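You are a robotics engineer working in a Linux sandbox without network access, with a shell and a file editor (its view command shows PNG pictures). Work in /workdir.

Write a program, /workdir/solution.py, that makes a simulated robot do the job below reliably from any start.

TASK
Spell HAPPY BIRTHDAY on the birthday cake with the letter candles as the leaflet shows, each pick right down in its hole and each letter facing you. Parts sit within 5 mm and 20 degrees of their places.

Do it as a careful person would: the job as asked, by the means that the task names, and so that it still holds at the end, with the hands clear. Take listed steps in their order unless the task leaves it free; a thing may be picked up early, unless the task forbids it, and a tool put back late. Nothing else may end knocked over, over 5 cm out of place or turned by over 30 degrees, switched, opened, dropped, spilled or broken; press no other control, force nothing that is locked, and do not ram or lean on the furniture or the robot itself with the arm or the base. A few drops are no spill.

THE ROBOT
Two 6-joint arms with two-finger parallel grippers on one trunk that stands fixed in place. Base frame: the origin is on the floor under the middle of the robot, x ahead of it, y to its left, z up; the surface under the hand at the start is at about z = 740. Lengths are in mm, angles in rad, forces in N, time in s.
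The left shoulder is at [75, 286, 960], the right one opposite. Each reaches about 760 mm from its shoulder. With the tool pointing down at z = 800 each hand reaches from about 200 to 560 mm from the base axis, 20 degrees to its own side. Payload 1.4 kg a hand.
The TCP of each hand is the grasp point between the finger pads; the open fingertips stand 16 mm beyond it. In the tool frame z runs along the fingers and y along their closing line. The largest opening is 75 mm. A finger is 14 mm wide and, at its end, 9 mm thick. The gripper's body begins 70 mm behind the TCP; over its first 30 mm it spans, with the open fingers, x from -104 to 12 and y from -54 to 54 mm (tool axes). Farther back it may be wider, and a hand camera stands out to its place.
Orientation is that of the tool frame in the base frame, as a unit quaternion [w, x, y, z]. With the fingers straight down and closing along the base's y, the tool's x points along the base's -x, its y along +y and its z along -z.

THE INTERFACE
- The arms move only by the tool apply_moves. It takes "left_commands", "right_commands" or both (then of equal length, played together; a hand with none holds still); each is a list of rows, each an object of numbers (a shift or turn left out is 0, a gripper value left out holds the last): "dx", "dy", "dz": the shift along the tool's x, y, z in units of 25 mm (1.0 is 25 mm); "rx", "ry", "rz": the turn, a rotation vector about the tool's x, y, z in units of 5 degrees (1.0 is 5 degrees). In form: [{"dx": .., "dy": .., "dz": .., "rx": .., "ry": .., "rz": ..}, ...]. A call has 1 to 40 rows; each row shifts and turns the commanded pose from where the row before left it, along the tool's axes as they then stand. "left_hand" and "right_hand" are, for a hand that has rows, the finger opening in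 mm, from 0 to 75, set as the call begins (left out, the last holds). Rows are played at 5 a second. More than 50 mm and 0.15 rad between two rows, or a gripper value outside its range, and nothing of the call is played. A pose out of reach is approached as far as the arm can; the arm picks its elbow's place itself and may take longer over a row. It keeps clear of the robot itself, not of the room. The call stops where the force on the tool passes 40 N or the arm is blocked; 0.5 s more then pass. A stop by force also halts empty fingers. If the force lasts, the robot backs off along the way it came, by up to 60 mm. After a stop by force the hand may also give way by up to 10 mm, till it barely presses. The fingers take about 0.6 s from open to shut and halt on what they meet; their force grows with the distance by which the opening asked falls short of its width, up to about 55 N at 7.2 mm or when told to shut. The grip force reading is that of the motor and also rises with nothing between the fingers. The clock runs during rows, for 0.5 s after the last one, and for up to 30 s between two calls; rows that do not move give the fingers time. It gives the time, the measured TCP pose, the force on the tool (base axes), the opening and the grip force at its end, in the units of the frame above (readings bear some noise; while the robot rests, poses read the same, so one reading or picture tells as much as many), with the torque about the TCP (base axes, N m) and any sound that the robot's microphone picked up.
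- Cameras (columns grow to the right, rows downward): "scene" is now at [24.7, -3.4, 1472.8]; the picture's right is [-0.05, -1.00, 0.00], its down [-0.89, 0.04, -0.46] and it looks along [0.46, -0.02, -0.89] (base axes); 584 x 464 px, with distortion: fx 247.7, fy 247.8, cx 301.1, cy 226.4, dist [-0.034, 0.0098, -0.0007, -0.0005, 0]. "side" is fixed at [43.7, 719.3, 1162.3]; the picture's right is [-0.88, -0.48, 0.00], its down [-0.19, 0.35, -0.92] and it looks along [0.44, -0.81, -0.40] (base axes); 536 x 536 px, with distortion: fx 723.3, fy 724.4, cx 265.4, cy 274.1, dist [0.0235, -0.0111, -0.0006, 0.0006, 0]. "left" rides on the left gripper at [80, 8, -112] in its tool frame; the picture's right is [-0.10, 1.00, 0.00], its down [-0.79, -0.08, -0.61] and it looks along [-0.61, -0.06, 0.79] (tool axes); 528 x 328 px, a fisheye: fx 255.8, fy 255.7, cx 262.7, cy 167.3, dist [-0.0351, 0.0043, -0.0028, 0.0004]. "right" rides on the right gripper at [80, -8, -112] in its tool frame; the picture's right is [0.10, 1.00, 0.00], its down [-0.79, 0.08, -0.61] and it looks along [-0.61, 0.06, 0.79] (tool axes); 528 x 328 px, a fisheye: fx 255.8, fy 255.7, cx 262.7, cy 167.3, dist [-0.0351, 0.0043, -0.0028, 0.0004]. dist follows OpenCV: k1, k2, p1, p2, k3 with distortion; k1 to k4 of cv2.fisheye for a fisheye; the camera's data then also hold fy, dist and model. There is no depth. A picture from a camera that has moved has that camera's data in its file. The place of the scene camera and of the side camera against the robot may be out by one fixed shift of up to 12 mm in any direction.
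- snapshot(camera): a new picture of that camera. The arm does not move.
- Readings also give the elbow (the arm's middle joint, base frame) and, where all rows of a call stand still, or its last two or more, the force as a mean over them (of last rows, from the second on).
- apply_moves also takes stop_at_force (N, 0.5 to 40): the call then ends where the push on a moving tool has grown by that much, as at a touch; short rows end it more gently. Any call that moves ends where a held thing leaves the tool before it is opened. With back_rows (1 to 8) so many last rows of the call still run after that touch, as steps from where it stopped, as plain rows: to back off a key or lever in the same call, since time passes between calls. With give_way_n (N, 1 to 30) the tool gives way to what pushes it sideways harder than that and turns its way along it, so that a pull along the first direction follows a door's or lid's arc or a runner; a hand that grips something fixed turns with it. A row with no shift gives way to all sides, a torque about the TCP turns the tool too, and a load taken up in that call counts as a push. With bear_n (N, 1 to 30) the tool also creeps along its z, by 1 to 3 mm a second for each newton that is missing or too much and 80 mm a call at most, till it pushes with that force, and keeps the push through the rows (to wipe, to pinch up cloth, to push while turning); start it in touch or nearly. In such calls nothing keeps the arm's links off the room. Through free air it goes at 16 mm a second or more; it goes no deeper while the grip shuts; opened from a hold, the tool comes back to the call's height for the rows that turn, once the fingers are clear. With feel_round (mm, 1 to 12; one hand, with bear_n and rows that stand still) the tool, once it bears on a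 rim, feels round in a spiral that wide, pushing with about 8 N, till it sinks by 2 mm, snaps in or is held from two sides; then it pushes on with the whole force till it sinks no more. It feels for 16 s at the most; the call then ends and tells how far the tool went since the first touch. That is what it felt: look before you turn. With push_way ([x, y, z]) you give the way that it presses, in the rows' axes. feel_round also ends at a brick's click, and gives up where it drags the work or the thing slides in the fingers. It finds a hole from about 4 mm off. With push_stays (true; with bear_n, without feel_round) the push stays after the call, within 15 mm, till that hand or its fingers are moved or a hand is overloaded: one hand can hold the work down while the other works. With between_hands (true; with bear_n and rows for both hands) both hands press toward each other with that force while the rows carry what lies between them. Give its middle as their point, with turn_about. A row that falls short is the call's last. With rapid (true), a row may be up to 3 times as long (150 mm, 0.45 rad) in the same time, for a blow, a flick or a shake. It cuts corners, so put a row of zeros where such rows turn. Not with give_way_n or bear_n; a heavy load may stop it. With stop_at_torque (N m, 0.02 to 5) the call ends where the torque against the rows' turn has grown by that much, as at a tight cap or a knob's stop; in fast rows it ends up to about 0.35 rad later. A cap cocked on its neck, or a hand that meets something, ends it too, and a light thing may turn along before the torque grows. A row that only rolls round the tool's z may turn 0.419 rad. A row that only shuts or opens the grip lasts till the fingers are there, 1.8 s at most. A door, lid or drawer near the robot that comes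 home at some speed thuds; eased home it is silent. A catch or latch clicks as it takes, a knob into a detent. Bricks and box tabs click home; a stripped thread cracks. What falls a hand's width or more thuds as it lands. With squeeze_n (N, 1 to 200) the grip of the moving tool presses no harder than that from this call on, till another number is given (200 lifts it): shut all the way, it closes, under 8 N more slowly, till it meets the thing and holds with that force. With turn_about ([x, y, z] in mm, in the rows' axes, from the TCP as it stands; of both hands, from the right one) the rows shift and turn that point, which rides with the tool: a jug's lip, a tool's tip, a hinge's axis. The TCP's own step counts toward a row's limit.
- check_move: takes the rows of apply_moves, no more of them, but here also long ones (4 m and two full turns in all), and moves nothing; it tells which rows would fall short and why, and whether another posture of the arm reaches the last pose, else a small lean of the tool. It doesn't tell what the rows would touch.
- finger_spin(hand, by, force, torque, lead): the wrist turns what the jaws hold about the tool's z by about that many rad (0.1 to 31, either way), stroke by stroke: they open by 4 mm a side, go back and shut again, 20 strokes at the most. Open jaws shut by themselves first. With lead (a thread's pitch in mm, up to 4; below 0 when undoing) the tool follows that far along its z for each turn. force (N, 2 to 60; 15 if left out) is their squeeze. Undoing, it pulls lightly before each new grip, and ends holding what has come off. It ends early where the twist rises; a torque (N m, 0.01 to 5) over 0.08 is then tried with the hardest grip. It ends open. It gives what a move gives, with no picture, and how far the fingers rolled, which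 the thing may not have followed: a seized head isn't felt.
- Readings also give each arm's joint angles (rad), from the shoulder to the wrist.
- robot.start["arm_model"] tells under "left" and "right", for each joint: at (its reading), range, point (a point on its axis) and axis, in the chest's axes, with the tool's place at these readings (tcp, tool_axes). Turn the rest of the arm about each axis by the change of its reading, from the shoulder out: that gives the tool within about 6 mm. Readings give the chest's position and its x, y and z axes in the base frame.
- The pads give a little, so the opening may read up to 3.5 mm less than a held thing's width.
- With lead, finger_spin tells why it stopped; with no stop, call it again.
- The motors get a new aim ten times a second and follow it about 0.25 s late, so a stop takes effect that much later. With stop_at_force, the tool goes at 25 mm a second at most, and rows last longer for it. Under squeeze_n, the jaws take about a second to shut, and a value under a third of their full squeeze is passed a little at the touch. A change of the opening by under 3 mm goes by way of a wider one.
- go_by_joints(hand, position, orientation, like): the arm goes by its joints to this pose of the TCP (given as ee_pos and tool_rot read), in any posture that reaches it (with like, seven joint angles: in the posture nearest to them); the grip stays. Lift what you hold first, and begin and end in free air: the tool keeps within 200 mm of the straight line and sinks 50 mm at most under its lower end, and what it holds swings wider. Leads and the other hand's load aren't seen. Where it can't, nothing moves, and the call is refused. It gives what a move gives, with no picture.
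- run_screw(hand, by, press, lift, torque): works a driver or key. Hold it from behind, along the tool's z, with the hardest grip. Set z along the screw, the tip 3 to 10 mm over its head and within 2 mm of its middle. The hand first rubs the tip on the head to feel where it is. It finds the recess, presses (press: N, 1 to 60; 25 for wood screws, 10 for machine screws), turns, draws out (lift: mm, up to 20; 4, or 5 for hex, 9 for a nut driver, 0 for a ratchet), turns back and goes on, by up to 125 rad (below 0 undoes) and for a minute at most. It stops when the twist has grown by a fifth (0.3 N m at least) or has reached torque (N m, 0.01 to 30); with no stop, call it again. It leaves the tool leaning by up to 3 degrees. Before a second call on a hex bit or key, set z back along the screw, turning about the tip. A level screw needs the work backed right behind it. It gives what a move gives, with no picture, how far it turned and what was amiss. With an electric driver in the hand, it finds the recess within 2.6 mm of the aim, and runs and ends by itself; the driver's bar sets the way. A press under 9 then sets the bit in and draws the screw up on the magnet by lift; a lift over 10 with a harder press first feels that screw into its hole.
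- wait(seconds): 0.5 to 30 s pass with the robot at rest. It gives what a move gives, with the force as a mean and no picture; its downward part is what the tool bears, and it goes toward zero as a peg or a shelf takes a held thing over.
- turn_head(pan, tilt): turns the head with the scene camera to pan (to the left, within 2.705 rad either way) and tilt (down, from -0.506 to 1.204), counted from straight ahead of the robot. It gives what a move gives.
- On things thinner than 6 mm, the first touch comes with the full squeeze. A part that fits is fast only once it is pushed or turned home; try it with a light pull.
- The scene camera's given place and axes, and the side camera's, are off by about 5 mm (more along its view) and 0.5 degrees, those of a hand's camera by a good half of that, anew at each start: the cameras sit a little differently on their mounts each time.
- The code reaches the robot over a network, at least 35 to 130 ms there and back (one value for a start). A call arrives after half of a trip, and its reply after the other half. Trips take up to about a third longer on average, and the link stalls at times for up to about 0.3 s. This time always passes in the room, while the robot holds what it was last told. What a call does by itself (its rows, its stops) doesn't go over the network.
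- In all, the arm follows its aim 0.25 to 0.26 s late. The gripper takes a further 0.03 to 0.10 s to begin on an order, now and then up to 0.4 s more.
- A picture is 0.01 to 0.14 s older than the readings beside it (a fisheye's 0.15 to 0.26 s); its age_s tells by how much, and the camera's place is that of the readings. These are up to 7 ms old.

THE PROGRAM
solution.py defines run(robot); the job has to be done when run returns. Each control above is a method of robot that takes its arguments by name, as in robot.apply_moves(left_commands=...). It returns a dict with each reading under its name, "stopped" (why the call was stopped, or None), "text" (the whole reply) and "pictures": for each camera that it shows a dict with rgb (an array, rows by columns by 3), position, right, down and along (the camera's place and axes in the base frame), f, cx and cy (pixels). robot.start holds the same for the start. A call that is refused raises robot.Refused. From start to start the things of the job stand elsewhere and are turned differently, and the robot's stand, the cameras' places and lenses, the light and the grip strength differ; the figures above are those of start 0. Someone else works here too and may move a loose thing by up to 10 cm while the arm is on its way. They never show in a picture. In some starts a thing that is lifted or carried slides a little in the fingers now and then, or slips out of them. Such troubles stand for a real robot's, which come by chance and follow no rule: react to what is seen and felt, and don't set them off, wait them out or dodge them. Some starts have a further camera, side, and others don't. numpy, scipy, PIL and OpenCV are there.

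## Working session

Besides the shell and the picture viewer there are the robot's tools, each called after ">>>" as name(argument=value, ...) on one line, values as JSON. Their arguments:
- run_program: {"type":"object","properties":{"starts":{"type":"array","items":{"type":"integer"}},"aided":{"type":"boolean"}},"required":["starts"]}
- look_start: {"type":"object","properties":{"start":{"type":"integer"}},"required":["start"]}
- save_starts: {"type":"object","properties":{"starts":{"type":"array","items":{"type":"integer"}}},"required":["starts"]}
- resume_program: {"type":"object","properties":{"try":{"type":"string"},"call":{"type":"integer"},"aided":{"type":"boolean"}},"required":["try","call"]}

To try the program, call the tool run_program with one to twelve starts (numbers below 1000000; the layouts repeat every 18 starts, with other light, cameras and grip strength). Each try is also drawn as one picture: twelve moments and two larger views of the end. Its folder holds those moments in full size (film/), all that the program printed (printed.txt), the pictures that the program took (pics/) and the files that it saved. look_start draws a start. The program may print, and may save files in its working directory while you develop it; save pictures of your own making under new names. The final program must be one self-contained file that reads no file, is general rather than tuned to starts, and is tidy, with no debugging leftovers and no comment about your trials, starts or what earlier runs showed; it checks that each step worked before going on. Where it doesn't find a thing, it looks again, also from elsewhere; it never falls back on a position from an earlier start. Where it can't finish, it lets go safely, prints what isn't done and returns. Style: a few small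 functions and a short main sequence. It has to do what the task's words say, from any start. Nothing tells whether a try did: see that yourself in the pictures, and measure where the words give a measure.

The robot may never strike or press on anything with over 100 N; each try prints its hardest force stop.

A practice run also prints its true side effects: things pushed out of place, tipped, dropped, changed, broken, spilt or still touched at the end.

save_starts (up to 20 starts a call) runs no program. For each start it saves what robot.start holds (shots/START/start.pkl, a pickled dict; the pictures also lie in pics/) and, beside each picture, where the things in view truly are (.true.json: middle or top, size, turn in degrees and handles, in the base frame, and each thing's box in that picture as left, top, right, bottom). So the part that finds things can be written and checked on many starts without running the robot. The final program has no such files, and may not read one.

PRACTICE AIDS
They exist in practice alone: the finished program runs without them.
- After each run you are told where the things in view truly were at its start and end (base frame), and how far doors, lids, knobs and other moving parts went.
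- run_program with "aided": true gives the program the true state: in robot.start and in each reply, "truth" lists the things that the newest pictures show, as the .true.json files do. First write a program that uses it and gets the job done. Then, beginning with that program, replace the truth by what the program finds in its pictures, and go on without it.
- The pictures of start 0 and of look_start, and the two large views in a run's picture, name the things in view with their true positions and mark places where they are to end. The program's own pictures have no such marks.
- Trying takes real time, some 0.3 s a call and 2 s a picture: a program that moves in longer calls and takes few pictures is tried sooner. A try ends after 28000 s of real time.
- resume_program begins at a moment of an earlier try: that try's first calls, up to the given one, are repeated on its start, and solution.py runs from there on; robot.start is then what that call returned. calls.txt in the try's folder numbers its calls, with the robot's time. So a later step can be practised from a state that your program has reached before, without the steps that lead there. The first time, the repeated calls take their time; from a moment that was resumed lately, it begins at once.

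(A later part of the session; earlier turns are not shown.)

```bash
cd /workdir && cat src/d_table.py src/e_turn.py
```

```text
# ---------------------------------------------------------------- the rest of the table, from the head camera

BLOCK = np.array([105.0, 80.0])


def corners(half):
    return np.array([[-1, -1, 0], [1, -1, 0], [1, 1, 0], [-1, 1, 0]]) * [*half, 0]


def outside(frame, half, points):
    """How far points lie outside a rectangle, seen from above; below 0 inside."""
    over = np.abs(carry(inv(frame), points)[..., :2]) - half
    return np.linalg.norm(np.maximum(over, 0), axis=-1) + np.minimum(over.max(-1), 0)


def spot_block(view, cake, side):
    """The pose of the candle block on one side of the cake, by its four edges."""
    step, found = 3.2, []
    for degrees in range(-150, -29, 3):
        frame = flat(430, 340 * side, degrees, BLOCK_TOP)
        plan = carry(frame, grid(340, 340, step))
        seen = cv2.GaussianBlur(view.sample(view.log, plan, view.camera), (0, 0), 0.8)
        score = 0
        for axis, half, length in ((1, BLOCK[0], BLOCK[1]), (0, BLOCK[1], BLOCK[0])):
            slope = ndimage.uniform_filter1d(np.gradient(seen, axis=axis), int(1.7 * length / step), axis=1 - axis)
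            edge = np.log(np.minimum(np.linalg.norm(slope, axis=2), 0.2) + 0.005)
            score = score + np.roll(edge, round(half / step), axis) + np.roll(edge, -round(half / step), axis)
        allowed = (outside(cake, BOARD, plan) > 70) & (side * (plan[..., 1] - cake[1, 3]) > 100)
        score[~allowed | (np.linalg.norm(plan - frame[:3, 3], axis=2) > 240)] = -np.inf
        at = np.unravel_index(score.argmax(), score.shape)
        found.append((score[at], flat(*plan[at][:2], degrees, BLOCK_TOP)))
    STATE["block"] = sorted([round(f[0], 1) for f in found])[::-1][:12:3]  #DEV
    return max(found, key=lambda fit: fit[0])[1]


def free_depth(view, cake, blocks):
    """Between which x the table is free round the cake: from its front edge to the leaflet's foot."""
    plan = carry(flat(*cake[:2, 3], 0, TABLE), grid(350, 180, 3))
    blue = view.log[..., 2] - view.log[..., 0]
    white = np.median(view.sample(blue, carry(cake, grid(100, 15, 5)), view.camera))
    foreign = view.sample(blue, plan, view.camera) > white - 0.3
    eye = view.camera[:3, 3]
    for z in np.arange(TABLE, ICING + 30, 15):
        above = plan + (eye - plan) * (z - TABLE) / (eye[2] - TABLE)
        for frame, half in [(cake, BOARD)] + [(block, BLOCK) for block in blocks]:
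            foreign &= outside(frame, half, above) > 6
    x = plan[ndimage.binary_opening(foreign, np.ones((4, 8))), 0]
    return x[x < cake[0, 3]].max(initial=plan[0, 0, 0]), x[x > cake[0, 3]].min(initial=plan[0, -1, 0])


# ---------------------------------------------------------------- turning the cake between both hands

FACING, HANDY = -90.0, np.array([390.0, 0.0, ICING])
DRAG, GYRATION = 10.0, 85.0  # the cake's friction on the table (N) and its lever (mm)
CONTACTS = [([120, y, 0], [1, 0, 0]) for y in (0, -40, 40)] + [([x, 70, 0], [0, 1, 0]) for x in (0, -35, 35, -70, 70)]
HAND = [[x, y, -70] for x in (-104, 12) for y in (-54, 54)] + [[100, -30, -112], [100, 30, -112], [0, 0, 16]]


class Room:
    """The cake and what stands round it."""

    def __init__(self, robot, arms, fix):
        self.robot, self.arms, self.fix = robot, arms, fix
        self.look()

    def look(self):
        """Find everything anew with the head camera."""
        park(*self.arms)
        tag("room scene", fix=self.fix)  #DEV
        cake, view = find_cake(self.robot)
        self.cake, view.camera = self.fix @ cake, self.fix @ view.camera
        self.blocks = [spot_block(view, self.cake, side) for side in (1, -1)]
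        self.front, self.back = free_depth(view, self.cake, self.blocks)
        self.stock = {arm: set(WORDS) for arm in self.arms}  # the letters that may stand on each arm's block
        dbg("cake", self.cake[:2, 3], round(heading(self.cake)), "room", round(self.front), round(self.back), [(b[:2, 3], round(heading(b))) for b in self.blocks], "gap", round(self.cake_gap(self.cake)))  #DEV

    def check_cake(self):
        view = snap(self.robot, "scene")
        view.camera = self.fix @ view.camera
        now = spot_cake(view, self.cake[:2, 3], 200)
        if now is None or apart(now, self.cake) > 12:
            raise Trouble("the cake has moved")

    def gap(self, points):
        """How far points lie from the blocks and the leaflet's foot."""
        return np.min([outside(block, BLOCK, points) for block in self.blocks] + [self.back - points[..., 0]], 0)

    def cake_gap(self, cake):
        ends = corners(BOARD)
        return self.gap(carry(cake, np.linspace(ends, np.roll(ends, 1, 0), 16))).min()

    def admits(self, tool):
        """Whether a hand that reaches down beside the cake clears the candles and the leaning leaflet."""
        points = carry(tool, HAND)
        return (np.max(points[:, 0] - (points[:, 2] - TABLE) / 1.9) < self.back - 8
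                and min(outside(block, BLOCK, points[-1]) for block in self.blocks) > -5)

    def spot(self, cake):
        """Where the cake should come to stand: handy for both arms, and with room for the turn that it still needs."""
        places = grid(110, 150, 10) + HANDY
        swing = np.linspace(0, wrap(heading(cake) - FACING), 7)
        ends = corners(BOARD)
        outline = np.concatenate([np.linspace(ends, np.roll(ends, 1, 0), 8) @ turn("z", FACING + s).T for s in swing])
        gaps = self.gap(places[:, :, None] + outline.reshape(-1, 3)).min(2)
        cost = (10 * np.maximum(22 - gaps, 0) + 5 * np.maximum(self.front + 110 - places[..., 0], 0)
                + np.linalg.norm((places - HANDY) * [1, 0.7, 0], axis=2))
        return flat(*places[np.unravel_index(cost.argmin(), cost.shape)][:2], FACING)


def pushes(cake, contact, shift, spin):
    """The forces with which two fingertips, at the contact and opposite, drag the cake so. None if they'd slip."""
    lever, normal = np.array(contact) @ cake[:3, :3].T
    radial, size = lever / np.linalg.norm(lever), np.hypot(np.linalg.norm(shift), GYRATION * spin)
    drag = DRAG / 2 * shift / size
    couple = DRAG / 2 * GYRATION ** 2 * spin / size * np.cross([0, 0, 1], lever) / (lever @ lever)
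    for squeeze in range(3, 11):
        forces = {sign: drag + sign * (couple - squeeze * radial) for sign in (1, -1)}
        if all(-sign * force @ normal > 0.82 * np.linalg.norm(force) for sign, force in forces.items()):
            return forces
    return None


def hand_route(arm, room, stages, contact, forces):
    """Joint commands that bring a hand down at the contact, push along with the cake and lift off; or None."""
    point, normal = np.array(contact, float)
    middle = stages[len(stages) // 2]
    toward = (carry(middle, point) - arm.pivots[0]) @ middle[:3, :3]
    way = np.sign(np.cross(normal, toward)[2])
    yaw = np.degrees(np.arctan2(normal[1], normal[0])) + 90 * way
    loose = np.zeros(3)
    keys = ([(stages[0], 30, 75, loose), (stages[0], 30, -22, loose), (stages[0], 13, -22, loose)]
            + [(stage, 13, -22, force) for stage, force in zip(stages, forces)]
            + [(stages[-1], 13, -22, loose), (stages[-1], 30, -22, loose), (stages[-1], 30, 65, loose)])
    for lean, roll in ((10, 15), (25, 15), (0, 15), (25, 0), (40, 5), (10, -10), (-15, 15), (35, -10)):
        route = []
        for stage, gap, height, force in keys:
            tool = stage @ pose(point + gap * normal + [0, 0, height], attitude(yaw, lean, roll * way)) @ pose([0, 0, -16])
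            joints = arm.solve(tool, 0.05) if room.admits(tool) else None
            if joints is None:
                break
            route.append(arm.pressing(joints, force))
        else:
            if passes({arm: route}):
                return route
    return None


def plan_stroke(room, goal):
    """The routes of both hands for the stroke that brings the cake nearest to the goal."""
    cake = room.cake
    way, angle = goal[:3, 3] - cake[:3, 3], wrap(heading(goal) - heading(cake))
    turns = [t for t in (angle, *range(-100, 101, 20)) if abs(t) <= 100 and abs(wrap(angle - t)) <= abs(angle)]
    options = [(share, t) for share in (1, 0.5, 0) for t in turns if share * np.linalg.norm(way) + 2 * abs(t) > 12]
    options.sort(key=lambda o: (1 - o[0]) * np.linalg.norm(way) + 2 * abs(wrap(angle - o[1])))
    for least in (min(10, room.cake_gap(cake) - 3), -12):
        for share, degrees in options:
            stages = [shifted(cake, s * share * way) @ flat(0, 0, s * degrees, 0) for s in np.linspace(0, 1, 7)]
            if min(map(room.cake_gap, stages)) < least:
                continue
            holds = [(contact, [pushes(stage, contact, share * way, np.radians(degrees)) for stage in stages])
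                     for contact in CONTACTS]
            holds = [(contact, forces) for contact, forces in holds if all(forces)]
            for contact, forces in sorted(holds, key=lambda hold: -abs((stages[3][:3, :3] @ hold[0][0])[1])):
                left, routes = np.sign((stages[3][:3, :3] @ contact[0])[1]), {}
                for arm in room.arms:
                    sign = left * arm.side
                    routes[arm] = hand_route(arm, room, stages, sign * np.array(contact), [f[sign] for f in forces])
                    if routes[arm] is None:
                        break
                else:
                    if passes(routes):
                        dbg("stroke", share, degrees, contact, least, forces[3])  #DEV
                        return routes
    return None


def follow(routes, first, last, step):
    """Lead both hands through a part of their routes, by about step mm a row."""
    filled = {arm: [] for arm in routes}
    for i in range(first, last + 1):
        lengths = [np.linalg.norm((arm.forward(route[i])[0] - arm.forward(route[i - 1])[0])[:3, 3])
                   for arm, route in routes.items()]
        for arm, route in routes.items():
            filled[arm] += list(np.linspace(route[i - 1], route[i], int(max(lengths) / step) + 2)[1:])
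    play(filled)


def slide_cake(room, routes):
    """Make one stroke, unless the cake has moved by the time that the hands are beside it."""
    last = len(routes[room.arms[0]]) - 1
    move({arm: arm.tool(route[0]) for arm, route in routes.items()}, opening=0, squeeze_n=10)
    room.check_cake()
    follow(routes, 1, 1, 15)
    room.check_cake()
    follow(routes, 2, last - 1, 8)
    follow(routes, last, last, 20)


def face_cake(room):
    """Bring the cake round to face the robot, within reach of both hands."""
    for strokes_left in range(9, -1, -1):
        goal = room.spot(room.cake)
        off, askew = np.linalg.norm(goal[:2, 3] - room.cake[:2, 3]), abs(wrap(heading(room.cake) - FACING))
        routes = plan_stroke(room, goal) if strokes_left and (off > 30 or askew > 5) else None
        if routes is None:
            break
        with suppress(Trouble):
            slide_cake(room, routes)
        room.look()
    if askew > 12:
        raise Trouble("the cake can't be turned to face the front")
```

```bash
cd /workdir && cat src/f_candle.py src/g_place.py
```

```text
# ---------------------------------------------------------------- candles in a picture
# A candle's frame: x along its writing, y toward its back, z up from the point of its pick.

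MIDDLE = np.array([0.0, 0.0, 45.7])
IN_BLOCK, IN_CAKE = 20.0, 22.0  # how deep a pick stands in a hole
BOWL = [(-1, 0), (-1, 1), (0.25, 1), (0.8, 0.92), (1, 0.74), (0.8, 0.56), (0.25, 0.48), (-1, 0.48)]
STROKES = {
    "H": [[(-1, 0), (-1, 1)], [(1, 0), (1, 1)], [(-1, 0.5), (1, 0.5)]],
    "A": [[(-1, 0), (0, 1), (1, 0)], [(-0.6, 0.33), (0.6, 0.33)]],
    "P": [BOWL],
    "Y": [[(-1, 1), (0, 0.5), (1, 1)], [(0, 0.5), (0, 0)]],
    "B": [[(-1, 0), (-1, 1), (0.2, 1), (0.7, 0.92), (0.85, 0.76), (0.7, 0.6), (0.2, 0.52), (-1, 0.52)],
          [(0.2, 0.52), (0.8, 0.44), (1, 0.26), (0.8, 0.08), (0.3, 0), (-1, 0)]],
    "I": [[(0, 0), (0, 1)], [(-0.6, 0), (0.6, 0)], [(-0.6, 1), (0.6, 1)]],
    "R": [BOWL, [(0, 0.48), (1, 0)]],
    "T": [[(-1, 1), (1, 1)], [(0, 0), (0, 1)]],
    "D": [[(-1, 0), (-1, 1), (-0.1, 1), (0.65, 0.86), (1, 0.5), (0.65, 0.14), (-0.1, 0), (-1, 0)]]}
HUES = {"H": (0.61, 0.20), "A": (0.505, 0.405), "P": (0.20, 0.28), "Y": (0.25, 0.50), "B": (0.58, 0.30),
        "I": (0.34, 0.20), "R": (0.19, 0.415), "T": (0.48, 0.20), "D": (0.49, 0.307)}  # shares of red and green
ON_CAKE = [(0.333, 0.333), (0.42, 0.28)]
WOODS = [(0.39, 0.335), (0.44, 0.342), (0.425, 0.32), (0.47, 0.355)]


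def solids(letter):
    """The letter as convex pieces, each given by its corner points."""
    angles = np.arange(8) * np.pi / 4
    cap = np.array([[2.0 * np.cos(a), y, 2.0 * np.sin(a)] for a in angles for y in (-3.3, 3.3)])
    return np.array([np.concatenate([cap + MIDDLE + [7.6 * u, 0, 21.4 * (v - 0.5)] for u, v in ends])
                     for line in STROKES[letter] for ends in zip(line, line[1:])])


def tints(view):
    """For each letter, how well each pixel has its colour, from 0 to 1."""
    rgb = (view.rgb.astype(np.float32) + 3) / view.white
    hue, gaps = rgb[..., :2] / rgb.sum(2, keepdims=True) - 1 / 3, {}
    for name, shares in [*HUES.items(), *enumerate(view.backdrops)]:
        own = np.float32(shares) - 1 / 3
        deeper = np.maximum(hue @ own / (own @ own), 1)[..., None] if name in HUES and name != "D" else 1
        gaps[name] = np.linalg.norm(hue - deeper * own, axis=2)
    found = {}
    for letter in HUES:
        rival = np.min([gap for name, gap in gaps.items() if name != letter], 0)
        found[letter] = np.clip(0.5 + 1.2 * (rival - gaps[letter]) / (rival + gaps[letter]), 0, 1)
    found["D"] = np.minimum(found["D"] + found["B"], 1)  # in shade, brown can't be told from orange
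    return found


class Patch:
    """A small square of a picture round one letter, as a camera aimed straight at it would see it."""
    HALF, STEP = 26.0, 0.8

    def __init__(self, view, letter, point):
        ray = point - view.camera[:3, 3]
        self.distance, self.solids = np.linalg.norm(ray), solids(letter)
        facing = Rotation.align_vectors([ray, view.camera[:3, 0]], [[0, 0, 1], [1, 0, 0]], [np.inf, 1])[0]
        self.camera = pose(view.camera[:3, 3], facing.as_matrix())
        points = carry(self.camera, grid(self.HALF, self.HALF, self.STEP, self.distance))
        others = np.max([tint for name, tint in view.tints.items() if name not in (letter, "B", "D")], 0)
        self.seen = cv2.GaussianBlur(view.sample(view.tints[letter], points, view.camera), (0, 0), 0.8)
        self.weight = view.sample(1 - cv2.dilate(others, np.ones((3, 3))), points, view.camera)

    def drawn(self, candle):
        points = carry(inv(self.camera) @ candle, self.solids)
        fine = 3 * (points[..., :2] * self.distance / points[..., 2:] + self.HALF) / self.STEP + 1
        image = np.zeros(np.multiply(self.seen.shape, 3), np.uint8)
        for piece in np.int32(fine * 16):
            cv2.fillConvexPoly(image, cv2.convexHull(piece), 255, shift=4)
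        small = cv2.resize(image, self.seen.shape, interpolation=cv2.INTER_AREA)
        return cv2.GaussianBlur(small.astype(np.float32) / 255, (0, 0), 1.1)

    def overlap(self, candle):
        drawn = self.drawn(candle)
        return np.sum(self.weight * np.minimum(drawn, self.seen)) / (np.sum(self.weight * np.maximum(drawn, self.seen)) + 20)


def fit_candle(views, letter, guess, spread, rounds=6):
    """The candle's pose that best explains the pictures, and how well it does in the worst of them (0 to 1)."""
    centred = guess @ pose(MIDDLE)
    patches = [Patch(view, letter, centred[:3, 3]) for view in views]

    def placed(change):
        return nudged(centred, change) @ pose(-MIDDLE)

    def misses(change):
        images = [0.7 * patch.weight * (patch.drawn(placed(change)) - patch.seen) for patch in patches]
        return np.r_[np.ravel(images), change / spread]

    change, steps = np.zeros(6), np.diag([3, 3, 3, 0.7, 0.7, 0.7])
    for _ in range(rounds):
        slopes = np.transpose([(misses(change + step) - misses(change - step)) / (2 * step.sum()) for step in steps])
        step = np.linalg.lstsq(slopes, -misses(change), rcond=None)[0]
        change = min((change + size * step for size in (0, 0.5, 1, 2, 4)), key=lambda c: np.sum(misses(c) ** 2))
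    STATE["patches"] = patches  #DEV
    return placed(change), min(patch.overlap(placed(change)) for patch in patches)


def blobs(view, letter, frame, half):
    """Where the letter's colour gathers on a level rectangle, the strongest place first."""
    step = 1.5
    plan = view.sample(view.tints[letter], carry(frame, grid(*half, step)), view.camera)
    spots = peaks(ndimage.gaussian_filter(plan, 9 / step, mode="constant"), 0.15, 15) * step - half
    return carry(frame, np.c_[spots, np.zeros(len(spots))])


def standing(view, letter, block):
    """The pose of a candle that stands on a block, or None."""
    level = shifted(block, MIDDLE - [0, 0, IN_BLOCK])
    fits = [fit_candle([view], letter, flat(*spot[:2], heading(block), BLOCK_TOP - IN_BLOCK), [2, 2, 10, 10, 10, 2])
            for spot in blobs(view, letter, level, BLOCK)[:3]]
    candle, overlap = max(fits, key=lambda fit: fit[1], default=(None, 0))
    STATE["overlap"] = [round(float(f[1]), 2) for f in fits]  #DEV
    return candle if overlap > 0.5 else None


# ---------------------------------------------------------------- taking a candle

WORDS = "HAPPYBIRTHDAY"
GRIP = 51.0  # how far above the pick's point the fingers hold a letter
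OUTLOOKS = [(-30, 25), (-10, 25), (-50, 20), (-30, 10), (10, 15), (-60, 10), (-10, 40), (-70, 25)]


def survey(room, arm, point, yaw, skip=0):
    """A hand's picture of a place from its front; with skip, from elsewhere."""
    park(*(other for other in room.arms if other is not arm))
    for aside, lean in np.roll(OUTLOOKS, -skip, 0):
        if reach(arm, viewpoint(arm, point, attitude(yaw + 90 + arm.side * aside, lean), 235), opening=75):
            return arm.look()
    raise Trouble(f"the {arm.hand} hand can't get a look")


def find_candle(room, letter, attempt):
    """The arm on whose block the letter stands, the candle's pose and the picture that shows it."""
    for arm, block in zip(room.arms, room.blocks):
        if letter in room.stock[arm]:
            tag("survey", block=block)  #DEV
            front = survey(room, arm, carry(block, [0, -15, 20]), heading(block), 2 * attempt)
            candles = {name: standing(front, name, block) for name in room.stock[arm]}
            room.stock[arm] = {name for name, candle in candles.items() if candle is not None and name != letter}
            if candles[letter] is not None:
                dbg("standing", candles[letter][:3, 3], round(heading(candles[letter])), nearest(letter, candles[letter]), sorted(room.stock[arm]))  #DEV
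                return arm, candles[letter], front
    raise Trouble(f"no {letter} is to be seen")


def plan_grip(arm, candle, mouth):
    """The tool's pose at the grip, in the candle's frame, and its skew, which spins the candle as the grip shuts."""
    for skew in (0, 15, -15, 30, -30, 45, -45):
        for lean in (20, 30, 12, 38):
            hold = pose([0, 0, GRIP], attitude(90 - 90 * arm.side, lean))
            grip = flat(0, 0, skew, 0) @ hold
            stops = [shifted(candle, [0, 0, 55]) @ grip, candle @ grip, shifted(candle, [0, 0, 80]) @ grip,
                     shifted(mouth, [0, 0, 55]) @ hold, shifted(mouth, [0, 0, -40]) @ hold]
            route = [arm.solve(stop, 0.08) for stop in stops]
            if all(joints is not None for joints in route) and passes({arm: route}):
                dbg("grip", skew, lean)  #DEV
                return grip, skew
    raise Trouble(f"the {arm.hand} hand can't reach the candle")


def squared(held):
    """A candle's pose in the tool's frame, once the fingers have squared it up between them."""
    back = np.array([0, np.sign(held[1, 1]), 0])
    up = held[:3, 2] * [1, 0, 1] / np.linalg.norm(held[[0, 2], 2])
    return pose(carry(held, MIDDLE) * [1, 0, 1], np.transpose([np.cross(back, up), back, up])) @ pose(-MIDDLE)


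def refit(views, letter, candle, spread):
    """The upright pose of a candle that should stand near a known one."""
    candle, overlap = fit_candle(views, letter, candle, spread)
    dbg("fit", STATE["tag"], candle[:3, 3], round(heading(candle)), round(overlap, 2))  #DEV
    if overlap < 0.25:
        raise Trouble(f"the {letter} isn't where it should be")
    return flat(*carry(candle, MIDDLE)[:2], heading(candle), candle[2, 3])


def take(arm, letter, candle, front, mouth):
    """Grip a standing candle and draw it out. Gives the tool's pose at the grip."""
    grip, skew = plan_grip(arm, candle, mouth)
    move({arm: shifted(candle, [0, 0, 55]) @ grip}, opening=26 + abs(skew) / 4)
    tag("above", letter=letter, candle=candle)  #DEV
    above = arm.look()
    candle = refit([front, above], letter, candle, [1, 1, 3, 6, 6, 6])
    move({arm: candle @ grip}, straight=True, step=12)
    settle(arm, candle @ grip, 1.5)
    tag("at", letter=letter, candle=candle)  #DEV
    candle = refit([above, arm.look()], letter, candle, [1, 1, 2, 2, 2, 2])
    settle(arm, candle @ grip, 2)
    play({arm: [arm.aim] * 5}, opening=0, squeeze_n=20)
    if not 4 < arm.width < 11:
        raise Trouble(f"the fingers haven't shut on the {letter}")
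    origin = arm.tool()
    arm.held = squared(inv(origin) @ candle @ flat(0, 0, skew, 0))
    rise(arm)
    return origin


# ---------------------------------------------------------------- putting it in

def find_tip(arm, view):
    """Move the held candle's point the shortest way onto the line of sight where the picture shows it."""
    step, eye = 0.25, arm.eye()
    y, z = np.meshgrid(np.arange(-12, 12.1, step), np.arange(-25, 28, step))
    tan = np.clip(view.log[..., 1] - view.log[..., 2], -0.1, 0.7)
    seen = view.sample(tan, carry(arm.held, np.stack([0 * y, y, z], -1)), eye)
    y, z = np.meshgrid(np.arange(-3.5, 3.6, step), np.arange(-7, 11, step))
    pick = cv2.GaussianBlur(np.float32(np.abs(y) < 1.3 * np.clip(z / 5, -1, 1)), (0, 0), 0.6 / step)
    spots = peaks(cv2.matchTemplate(seen, pick, cv2.TM_CCOEFF_NORMED), 0.8, 9) * step + [3.5 - 12, 7 - 25]
    dbg("aisle tip", np.r_[0, spots[0]] if len(spots) else None, "w", arm.width, nearest(STATE["info"]["letter"], arm.tool()))  #DEV
    if not len(spots):
        raise Trouble("the pick's point isn't to be seen")
    ray = carry(arm.held, [0, *spots[0]]) - eye[:3, 3]
    arm.held = pose(eye[:3, 3] + ray * (ray @ (arm.held - eye)[:3, 3]) / (ray @ ray), arm.held[:3, :3])


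def by_rings(view, cake, holes):
    """The cake's pose, refined by the rings of these holes."""
    guess = inv(cake) @ view.camera
    camera, matched = fit_rings(view, guess, ring_pixels(view, guess), holes, np.array([0.3, 0.3, 0.7, 3, 3, 3]), 9)
    dbg("rings", len(matched), (camera - guess)[:3, 3], np.degrees(rotvec(camera @ inv(guess))))  #DEV
    return view.camera @ inv(camera)


def lower(arm, mouth):
    """Lower the pick by short steps that keep it over the hole. Tells whether it went in."""
    def tip():
        return (arm.tool() @ arm.held - mouth)[:3, 3]

    move({arm: shifted(mouth, [0, 0, 16]) @ inv(arm.held)}, straight=True, step=10)
    path = [tip()]  #DEV
    for _ in range(10):
        if tip()[2] < 3.5 or (arm.tool() - arm.tool(arm.aim))[2, 3] > 12:
            break
        steer(arm, np.r_[-0.7 * tip()[:2], -3.5])
        path.append(tip())  #DEV
    steer(arm, np.r_[-0.4 * tip()[:2], -18], step=4)
    dbg("lower", *path, tip())  #DEV
    return tip()[2] < -5


def seat(arm, mouth, depth):
    """Push the candle home, ease off and let go."""
    for _ in range(4):
        steer(arm, [0, 0, -12], step=4)
        if (arm.tool() - arm.tool(arm.aim))[2, 3] > 12:
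            break
    dbg("push", (inv(mouth) @ arm.tool() @ arm.held)[:3, 3], "lag", (arm.tool() - arm.tool(arm.aim))[:3, 3])  #DEV
    if (arm.tool() @ arm.held - mouth)[2, 3] > 5 - depth:
        raise Trouble("the pick doesn't go right down")
    let_go(arm)


def let_go(arm):
    move({arm: arm.tool()}, rest=2)
    arm.held = None
    play({arm: [arm.aim] * 3}, opening=min(arm.width + 13, 75))
    rise(arm)


def put(room, arm, letter, hole):
    """Put the held candle into its hole. The camera looks along the row, so it takes aim from between the rows."""
    (x, y, _), free = HOLES[hole], HOLES[hole:]
    move({arm: room.cake @ pose([np.clip(x, -55, 55), 0, 52]) @ inv(arm.held)})
    tag("station", letter=letter, held=arm.held, cake=room.cake, hole=hole)  #DEV
    view = arm.look()
    seen = spot_cake(view, room.cake[:2, 3], 250, 0.3)
    if seen is None or apart(seen, room.cake) > 16:
        raise Trouble("the cake has moved")
    cake = by_rings(view, room.cake, free)
    for _ in range(5):
        move({arm: cake @ pose([x, y - 20 * np.sign(y), 14]) @ inv(arm.held)}, straight=True, step=15)
        tag("aisle", letter=letter, held=arm.held, cake=cake, hole=hole)  #DEV
        view = arm.look()
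        find_tip(arm, view)
        cake = by_rings(view, cake, free)
        mouth = cake @ pose(HOLES[hole])
        if lower(arm, mouth):
            break
        tag("miss", letter=letter, held=arm.held, cake=cake, hole=hole)  #DEV
        view = arm.look()
        camera, ray = inv(by_rings(view, cake, free)) @ view.camera, carry(inv(arm.eye()), arm.held[:3, 3])
        dbg("MISS", (inv(arm.held) @ pose(carry(arm.eye(), -ray * camera[2, 3] / (camera[2, :3] @ ray))))[:3, 3], nearest(letter, mouth))  #DEV
        arm.held = pose(carry(arm.eye(), -ray * camera[2, 3] / (camera[2, :3] @ ray)), arm.held[:3, :3])
        move({arm: shifted(mouth, [0, 0, 14]) @ inv(arm.held)}, straight=True, step=8)
    else:
        raise Trouble("the pick doesn't find its hole")
    seat(arm, mouth, IN_CAKE)
    room.cake = flat(*cake[:2, 3], heading(cake))
    tag("up", letter=letter, cake=cake, hole=hole)  #DEV
    view = arm.look()
    view.backdrops = ON_CAKE
    dbg("placed", nearest(letter, mouth))  #DEV
    refit([view], letter, shifted(mouth, [0, 0, -IN_CAKE]), [1, 1, 3, 1, 1, 2])
```

```bash
cd /workdir && cat src/dev.py src/exp7.py; cat summ.py show3.py off.py; ls runs runs/012_*
```

```text
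# ---------------------------------------------------------------- development only
import pickle as _pickle, time as _time
np.set_printoptions(precision=1, suppress=True, linewidth=200)
LOG = []
_dev = open("dev.txt", "w")
def dbg(*a):
    print(*a, file=_dev, flush=True)
STATE = {"verbose": True, "arms": {}, "truth": None, "tag": "", "t": 0}
def trace_move(arm, reply):
    STATE["arms"][arm.hand] = dict(read=arm.read, aim=arm.aim, joints=arm.joints, width=arm.width, force=arm.force, errors=arm.errors.copy(), tool=arm.tool(), eye=arm.eye(), white=arm.white)
    STATE["t"] = reply["t"]
    extra = [l for l in reply['text'].split('\n') if not l.startswith(('t:', 'left_', 'right_', 'chest', 'head', 'left joints allow', 'right joints allow', 'stops so far'))]
    LOG.append(("move", arm.hand, reply["t"], dict(STATE["arms"][arm.hand]), extra))
    if STATE["verbose"] or extra:
        dbg("   ", arm.hand[0], reply["t"], arm.tool()[:3, 3], "err", arm.read[:3, 3] - arm.told[:3, 3], np.degrees(rotvec(arm.read @ inv(arm.told))), "F", arm.force, "w", arm.width, reply[arm.hand + "_grip_force"], extra or "")
def trace_snap(camera, reply):
    STATE["truth"] = reply.get("truth")
    p = dict(reply["pictures"][camera]); p["png"] = cv2.imencode(".png", np.asarray(p.pop("rgb")))[1]
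    LOG.append(("snap", camera, p, {h: dict(a) for h, a in STATE["arms"].items()}, reply.get("truth"), STATE["tag"], STATE["t"], dict(STATE.get("info", {}))))
def tag(text, **info):
    STATE["tag"] = text; STATE["info"] = info
def true_thing(name):
    t = [t for t in STATE["truth"] if name in t["name"]][0]
    return pose([*t["centre"][:2], t["foot_top_z"][1]], turn("z", t["yaw"]))
def save_log(robot):
    _pickle.dump((dict(robot.start), LOG), open("log.pkl", "wb"))
COLOUR = dict(H="red", A="yellow", P="blue", Y="green", B="orange", I="purple", R="teal", T="pink", D="brown")
def nearest(letter, frame):
    ts = [t for t in STATE["truth"] or [] if COLOUR[letter] + " letter" in t["name"]]
    if not ts: return None
    t = min(ts, key=lambda t: np.linalg.norm(t["centre"] - frame[:3, 3]))
    return t["centre"], t["yaw"], t["tilt"]
def main(robot):
    arms=[Arm(robot,h) for h in ('left','right')]
    STATE['verbose']=False
    park(*arms); tag('calib')
    room=Room(robot,arms,calibrate(robot,arms))
    face_cake(room)
    for hole,letter in enumerate(WORDS):
        dbg('=====',hole,letter,STATE['t'])
        for attempt in range(3):
            try:
                if all(a.held is None for a in arms):
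                    arm,candle,front=find_candle(room,letter,attempt)
                    take(arm,letter,candle,front,room.cake@pose(HOLES[hole]))
                put(room,arm,letter,hole)
                break
            except Trouble as t:
                print(hole,letter,t); dbg('TROUBLE',t,arm.tool()[:3,3],arm.width); tag('trouble',letter=letter); arm.look()
                if arm.width<4: arm.held=None
                room.look(); dbg([(x['name'][:6],x['centre'],x['yaw'],x['tilt']) for x in STATE['truth'] or [] if x['tilt']>5 or 'letter' not in x['name']])
        if arm.held is not None: return
    for arm in arms:
        tag('final',cake=room.cake); survey(room,arm,carry(room.cake,[0,0,20]),heading(room.cake),1)
    park(*arms); tag('scene'); snap(robot,'scene')
import sys,re,glob
for d in sorted(glob.glob('runs/'+sys.argv[1]+'*')):
    t=open(d+'/dev.txt').read(); print('##',d[5:], 'strokes',t.count('\nstroke'),'calibs',t.count('calibration')//2)
    out=[]
    for blk in t.split('===== ')[1:]:
        name=''.join(blk.split()[:2])
        tips=re.findall(r'(station|aisle) tip \[\s*\S+\s+(\S+)\s+(\S+?)\s*\]',blk)
        push=re.findall(r'push \[\s*(\S+)\s+(\S+)\s+(\S+?)\s*\]',blk)
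        ov=re.findall(r'fit (?:above|at) .* (\S+)\n',blk)
        g=re.findall(r'grip (\S+) (\S+)',blk)
        out.append(f"{name}:{'/'.join(z for _,y,z in tips)} s{push[0][2] if push else '?'}"+' MISS'*blk.count('MISS')+(' ov'+min(ov) if ov and float(min(ov))<0.6 else '')+(f' g{g[0][0]},{g[0][1]}' if g and g[0]!=('0','20') else ''))
    print(' | '.join(out))
    for l in t.split('\n'):
        if l.startswith('    '): print(l[:60],l[l.find("['"):][:200] if "['" in l else l[60:200])
# usage: show3.py cols scale x0 y0 x1 y1 RUN:tagregex:letterregex[:first:last] ...
import sys,re
from off import *
a=sys.argv[1:7]; ims=[];lab=[]
for spec in sys.argv[7:]:
    p=spec.split(':'); st,S,L=getlog(p[0])
    E=[(k,e) for k,e in enumerate(S) if re.fullmatch(p[1],e['tag']) and re.fullmatch(p[2],e['info'].get('letter','')+str(e['info'].get('hole',''))) and (e['cam']!='scene')!=('scene' in p[1])]
    if len(p)>3: E=E[int(p[3]):int(p[4])]
    for k,e in E:
        im=e['pic']['rgb'][:,:,::-1]; im=im[int(a[3]):int(a[5]),int(a[2]):int(a[4])]
        ims.append((im if e['cam']=='scene' else im[::-1,::-1]).copy()); lab.append(f"{p[0][9:]}/{k} {e['tag']} {e['info'].get('letter','')}")
mont(ims,'v/a.png',cols=int(a[0]),scale=float(a[1]),labels=lab)
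import pickle,glob,sys,os,time
from mont import mont
def load(*parts):
    g={}
    src=''.join(open('/workdir/src/'+p+'.py').read() for p in parts)+open('/workdir/src/dev.py').read().replace('open("dev.txt", "w")','__import__("sys").stdout')
    open('/tmp/_off.py','w').write(src)
    exec(compile(src,'/tmp/_off.py','exec'),g); return g
def getlog(run):
    import cv2
    st,L=pickle.load(open(f'/workdir/runs/{run}/log.pkl','rb'))
    S=[]
    for l in L:
        if l[0]=='snap':
            p=dict(l[2]); p['rgb']=cv2.imdecode(p['png'],1)
            S.append(dict(cam=l[1],pic=p,arms=l[3],truth=l[4],tag=l[5],t=l[6],info=l[7]))
    return st,S,L
def whites(S,g):
    import numpy as np
    W={}
    for h in('left','right'):
        w=[]
        for e in S:
            if e['cam']==h and 'white' in e['arms'].get(h,{}) and e['tag']!='calib': W[h]=e['arms'][h]['white']; break
            if e['cam']==h and e['tag'] in('calib','cake','') and len(w)<5:
                v=g['View'](e['pic']); px=v.log[100:170,200:330].reshape(-1,3); b=px.sum(1); px=px[(b>np.percentile(b,50))]; px=np.median(px,0); w.append(px-px[1])
        else: W[h]=np.exp(np.median(w,0)).astype(np.float32) if w else g['WHITE']
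    return W
def mkview(e,W,g):
    a=e['arms'][e['cam']]; v=g['View'](e['pic']); v.camera=a['tool']@a['eye']; v.white=W[e['cam']]; return v
def loadall():
    import os
    g=load(*[f[:-3] for f in sorted(os.listdir('/workdir/src')) if f[1]=='_' and f[0]!='z']); g['dbg']=lambda *a:None; return g
runs:
002_start1
003_start12
004_start2
005_start2
006_start0
006_start13
006_start16
006_start7
007_start16
008_start16
009_start10
009_start2
009_start6
010_start16
011_start0
011_start1
011_start12
011_start3
011_start4
011_start5
012_start20
012_start23
012_start24
012_start25
012_start26
012_start27
012_start28
012_start29

runs/012_start20:
calls.txt
dev.txt
film
film.png
log.pkl
pics
printed.txt
solution.py

runs/012_start23:
calls.txt
dev.txt
film
film.png
log.pkl
pics
printed.txt
solution.py

runs/012_start24:
calls.txt
dev.txt
film
film.png
log.pkl
pics
printed.txt
solution.py

runs/012_start25:
calls.txt
dev.txt
film
film.png
log.pkl
pics
printed.txt
solution.py

runs/012_start26:
calls.txt
dev.txt
film
film.png
log.pkl
pics
printed.txt
solution.py

runs/012_start27:
calls.txt
dev.txt
film
film.png
log.pkl
pics
printed.txt
solution.py

runs/012_start28:
calls.txt
dev.txt
film
film.png
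log.pkl
pics
printed.txt
solution.py

runs/012_start29:
calls.txt
dev.txt
film
film.png
log.pkl
pics
printed.txt
solution.py
```

```bash
cd /workdir && cut -c1-330 runs/012_start23/dev.txt | sed -n 1,200p | awk '/===== 3/,0' | head -90; echo; grep -n "push" runs/012_start2[05789]/dev.txt | awk -F'push' '{print $2}' | cut -c1-60 | awk '{print}' | head -80
```

```text
===== 3 P 339.0
standing [ 581.3 -262.5  749.7] -96 ([599.0, -231.0, 779.0], -87.0, 2) ['A', 'D', 'H', 'I', 'T', 'Y']
grip 0 38
fit above [ 589.4 -256.8  743.6] -94 0.71
fit at [ 591.3 -252.7  743.1] -91 0.57
    r 365.6 [ 596.  -252.5  791. ] err [15.3 -4.6  5. ] [ 1.5 -4.5 -1.2] F [-10.1   1.5  -1.3] w 26.8 0.1 ['stopped in row 1 (right hand): the force on the tool passed its limit at 40 N (the readings are from after the stop); the commanded pose is now the measured one']
TROUBLE a move was cut short (stopped in row 1 (right hand): the force on the tool passed its limit at 40 N (the readings are from after the stop); the commanded pose is now the measured one) [ 596.  -252.5  791. ] 26.8
    r 368.6 [ 597.  -254.9  794.3] err [  0.7  -2.1 -28.5] [ 1.9 -0.6 -0.3] F [10.9  0.1 -2.1] w 26.8 0.1 ['stopped in row 5 (right hand): the force on the tool passed its limit at 40 N (the readings are from after the stop); the commanded pose is now the measured one']
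cake [426.6   4.4] -93 room 302 680 [(array([450.5, 288.4]), -111), (array([ 570. , -294.4]), -90)] gap 26
[('birthd', [427.0, 15.0, 785.0], -91.0, 0), ('pale c', [434.0, 302.0, 755.0], -107.0, 0), ('dark c', [582.0, -285.0, 755.0], -87.0, 0)]
standing [ 582.3 -262.5  749.1] -99 ([600.0, -231.0, 779.0], -93.0, 2) ['A', 'D', 'H', 'I', 'T', 'Y']
grip 0 30
fit above [ 589.4 -254.7  741.8] -97 0.74
fit at [ 590.3 -252.6  741.8] -96 0.71
rings 8 [-2.3  2.5 -1.3] [-0.1 -0.   0.1]
aisle tip [ 0.  -0.5  4.8] w 7.8 ([426.0, -12.0, 853.0], -91.0, 2)
rings 8 [0.3 0.6 1.4] [-0.  -0.1 -0.1]
lower [-6.8  3.9 12. ] [-2.2  0.2  8.6] [-1.6 -0.6  4. ] [-0.6  0.4  1.5] [ 1.3  1.2 -8. ]
push [-2.4  1.5 -8.5] lag [-5.8  3.9 16. ]
TROUBLE the pick doesn't go right down [452.3 -26.5 846.6] 7.8
cake [426.6   4.4] -93 room 302 680 [(array([450.5, 288.4]), -111), (array([ 570. , -294.4]), -90)] gap 26
[('birthd', [427.0, 15.0, 785.0], -91.0, 0), ('blue l', [244.0, -464.0, 963.0], -177.0, 31), ('pale c', [434.0, 302.0, 755.0], -107.0, 0), ('dark c', [582.0, -285.0, 755.0], -87.0, 0)]
rings 7 [-2.7  2.3 -0.8] [-0.  -0.   0.1]
aisle tip [0.  0.1 0.3] w 7.8 ([434.0, -16.0, 858.0], -91.0, 2)
rings 8 [-0.2  0.7  0.9] [-0.1 -0.   0. ]
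lower [ 1.2  2.1 21.5] [ 1.5  0.6 19.2] [-0.7 -0.7 14.5] [ 0.7 -0.9 12.5] [ 0.8 -0.9  8.9] [ 1.5 -0.4  5.8] [-0.1 -1.4  1.4] [ 1.5  0.9 -8.3]
push [-2.5  0.6 -9.5] lag [ 3.7  0.9 25.5]
TROUBLE the pick doesn't go right down [450.8 -27.3 845.2] 7.8
cake [426.6   4.4] -93 room 302 680 [(array([450.5, 288.4]), -111), (array([ 570. , -294.4]), -90)] gap 26
[('birthd', [427.0, 15.0, 785.0], -91.0, 0), ('blue l', [246.0, -465.0, 964.0], -177.0, 31), ('pale c', [434.0, 302.0, 755.0], -107.0, 0), ('dark c', [582.0, -285.0, 755.0], -87.0, 0)]

 [  0.9   0.9 -24.6] lag [ 1.  -2.  18.9]
 [ -1.4   0.6 -20.7] lag [ 4.   2.8 19.3]
 [  1.6   0.3 -25.3] lag [ 1.3 -2.5 18.2]
 [-0.7  0.4 -6.5] lag [ 0.8  1.5 24.9]
 [ -3.3  -0.4 -28.9] lag [ 0.7  3.3 14.6]
 [  0.7   0.  -24.6] lag [-0.1 -1.1 18.9]
 [  0.8   0.  -23.9] lag [ 2.4  1.1 19.6]
 [ -3.2  -0.  -25.9] lag [ 2.7  2.1 14.2]
 [ -0.7  -0.5 -23.8] lag [ 2.8  1.6 19.8]
 [ -3.   -0.1 -25.7] lag [ 2.4  4.5 17.8]
 [ -0.1   0.1 -22.9] lag [ 2.3  2.1 17.1]
 [ -2.5  -0.6 -25.9] lag [ 0.2  5.8 17.6]
 [ -4.    0.3 -28.5] lag [ 1.8  6.2 23.5]
 [ -1.8  -0.9 -25.9] lag [ 0.8  5.3 17.6]
 [  0.2  -0.4 -24.7] lag [-2.1 -3.5 19. ]
 [  1.   -0.2 -24.2] lag [-1.8 -3.  15.8]
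 [  0.   -0.1 -23.9] lag [-2.3 -1.4 16.2]
 [ -0.9   0.1 -25.6] lag [-0.8  1.3 14.4]
 [  0.5   0.6 -23.2] lag [-2.4 -2.  16.9]
 [  1.1  -1.3 -24.2] lag [-2.3 -2.6 19.4]
 [ -0.7   0.1 -23.4] lag [ 0.3 -0.1 20.2]
 [  0.8  -0.6 -23.5] lag [-2.7 -3.7 19.9]
 [ -1.6  -0.8 -26.1] lag [-1.2  1.4 17.4]
 [  1.3  -0.7 -21. ] lag [-2.9 -0.5 19. ]
 [ -1.9  -1.2 -27.1] lag [-2.8  1.5 16.5]
 [ -1.    0.2 -25.5] lag [-2.1  0.3 18.2]
 [ -0.8  -1.  -25. ] lag [-2.8 -1.8 15.1]
 [  1.3   0.8 -24.5] lag [ 1.9 -0.4 18.9]
 [ -0.3   0.6 -22.8] lag [-0.6 -0.5 20.6]
 [ -0.    1.  -24.2] lag [-0.8 -0.2 19.3]
 [ -0.7  -0.4 -25.2] lag [-0.3  1.9 14.9]
 [ -0.3   0.5 -22.9] lag [ 0.5  1.  20.7]
 [  1.4  -0.6 -25.7] lag [ 0.1  1.1 17.9]
 [ -0.8  -1.4 -26.9] lag [-0.3 -0.9 21.6]
 [ -1.5  -1.  -23.2] lag [-0.7  2.8 20.3]
 [ -1.3  -0.5 -25.3] lag [ 0.7  0.1 18.1]
 [  1.3  -1.2 -21.8] lag [-0.5 -1.7 18.2]
 [ -0.5  -0.2 -25.2] lag [ 0.4 -0.5 18.3]
 [ -1.4  -0.8 -24.2] lag [-0.9  1.3 19.4]
 [  0.6  -0.  -23.8] lag [-0.5 -2.3 19.9]
 [  2.2   0.8 -26.1] lag [ 0.6 -2.3 17.4]
 [ -0.4   0.3 -23.7] lag [ 0.   1.8 19.9]
 [  0.8   0.7 -23.9] lag [ 0.6  0.  19.8]
 [ -2.1   0.4 -25. ] lag [ 1.4  0.7 18.5]
 [  1.   -0.3 -23.6] lag [-2.5 -1.  16.5]
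 [  0.7   1.  -22.7] lag [ 1.2  0.6 20.8]
 [ -0.8  -0.2 -24.6] lag [-0.7 -0.2 15.4]
 [ -0.3  -0.8 -23.2] lag [-0.9 -0.5 20.4]
 [ -2.2  -0.3 -26.6] lag [-0.3  2.3 16.9]
 [  0.6  -0.4 -22.2] lag [-1.1 -0.9 21.3]
 [ -0.7   0.6 -25.3] lag [ 1.3 -0.4 18.1]
 [ -4.2  -1.1 -27.6] lag [ 0.1  3.7 15.9]
 [  0.5  -0.9 -23.6] lag [-1.2 -0.1 16.5]
 [  0.9   0.5 -24.6] lag [-1.2 -0.9 15.2]
 [ -0.1  -0.3 -21.8] lag [-4.  -0.4 18.2]
 [  1.3  -0.2 -27.6] lag [-4.1 -2.5 15.9]
 [ -1.6   0.2 -22.8] lag [-0.   1.5 20.7]
 [  0.5  -0.1 -24. ] lag [-4.5 -1.9 19.5]
 [  0.6  -0.6 -25.3] lag [-2.2  0.  14.7]
 [ -0.9  -0.1 -24.7] lag [ 0.2 -0.3 19. ]
 [  1.2   0.  -24.3] lag [-3.9 -0.7 19.2]
 [ -1.2  -0.5 -25.6] lag [-1.1  1.7 17.8]
 [  0.8  -0.8 -23. ] lag [-0.5 -0.  20.5]
 [ -0.7  -1.2 -25.6] lag [ 0.1 -0.1 18. ]
 [ -2.1  -0.5 -27.4] lag [-1.   2.9 16.1]
 [  0.7  -0.5 -24.6] lag [-0.4 -0.5 18.9]
```

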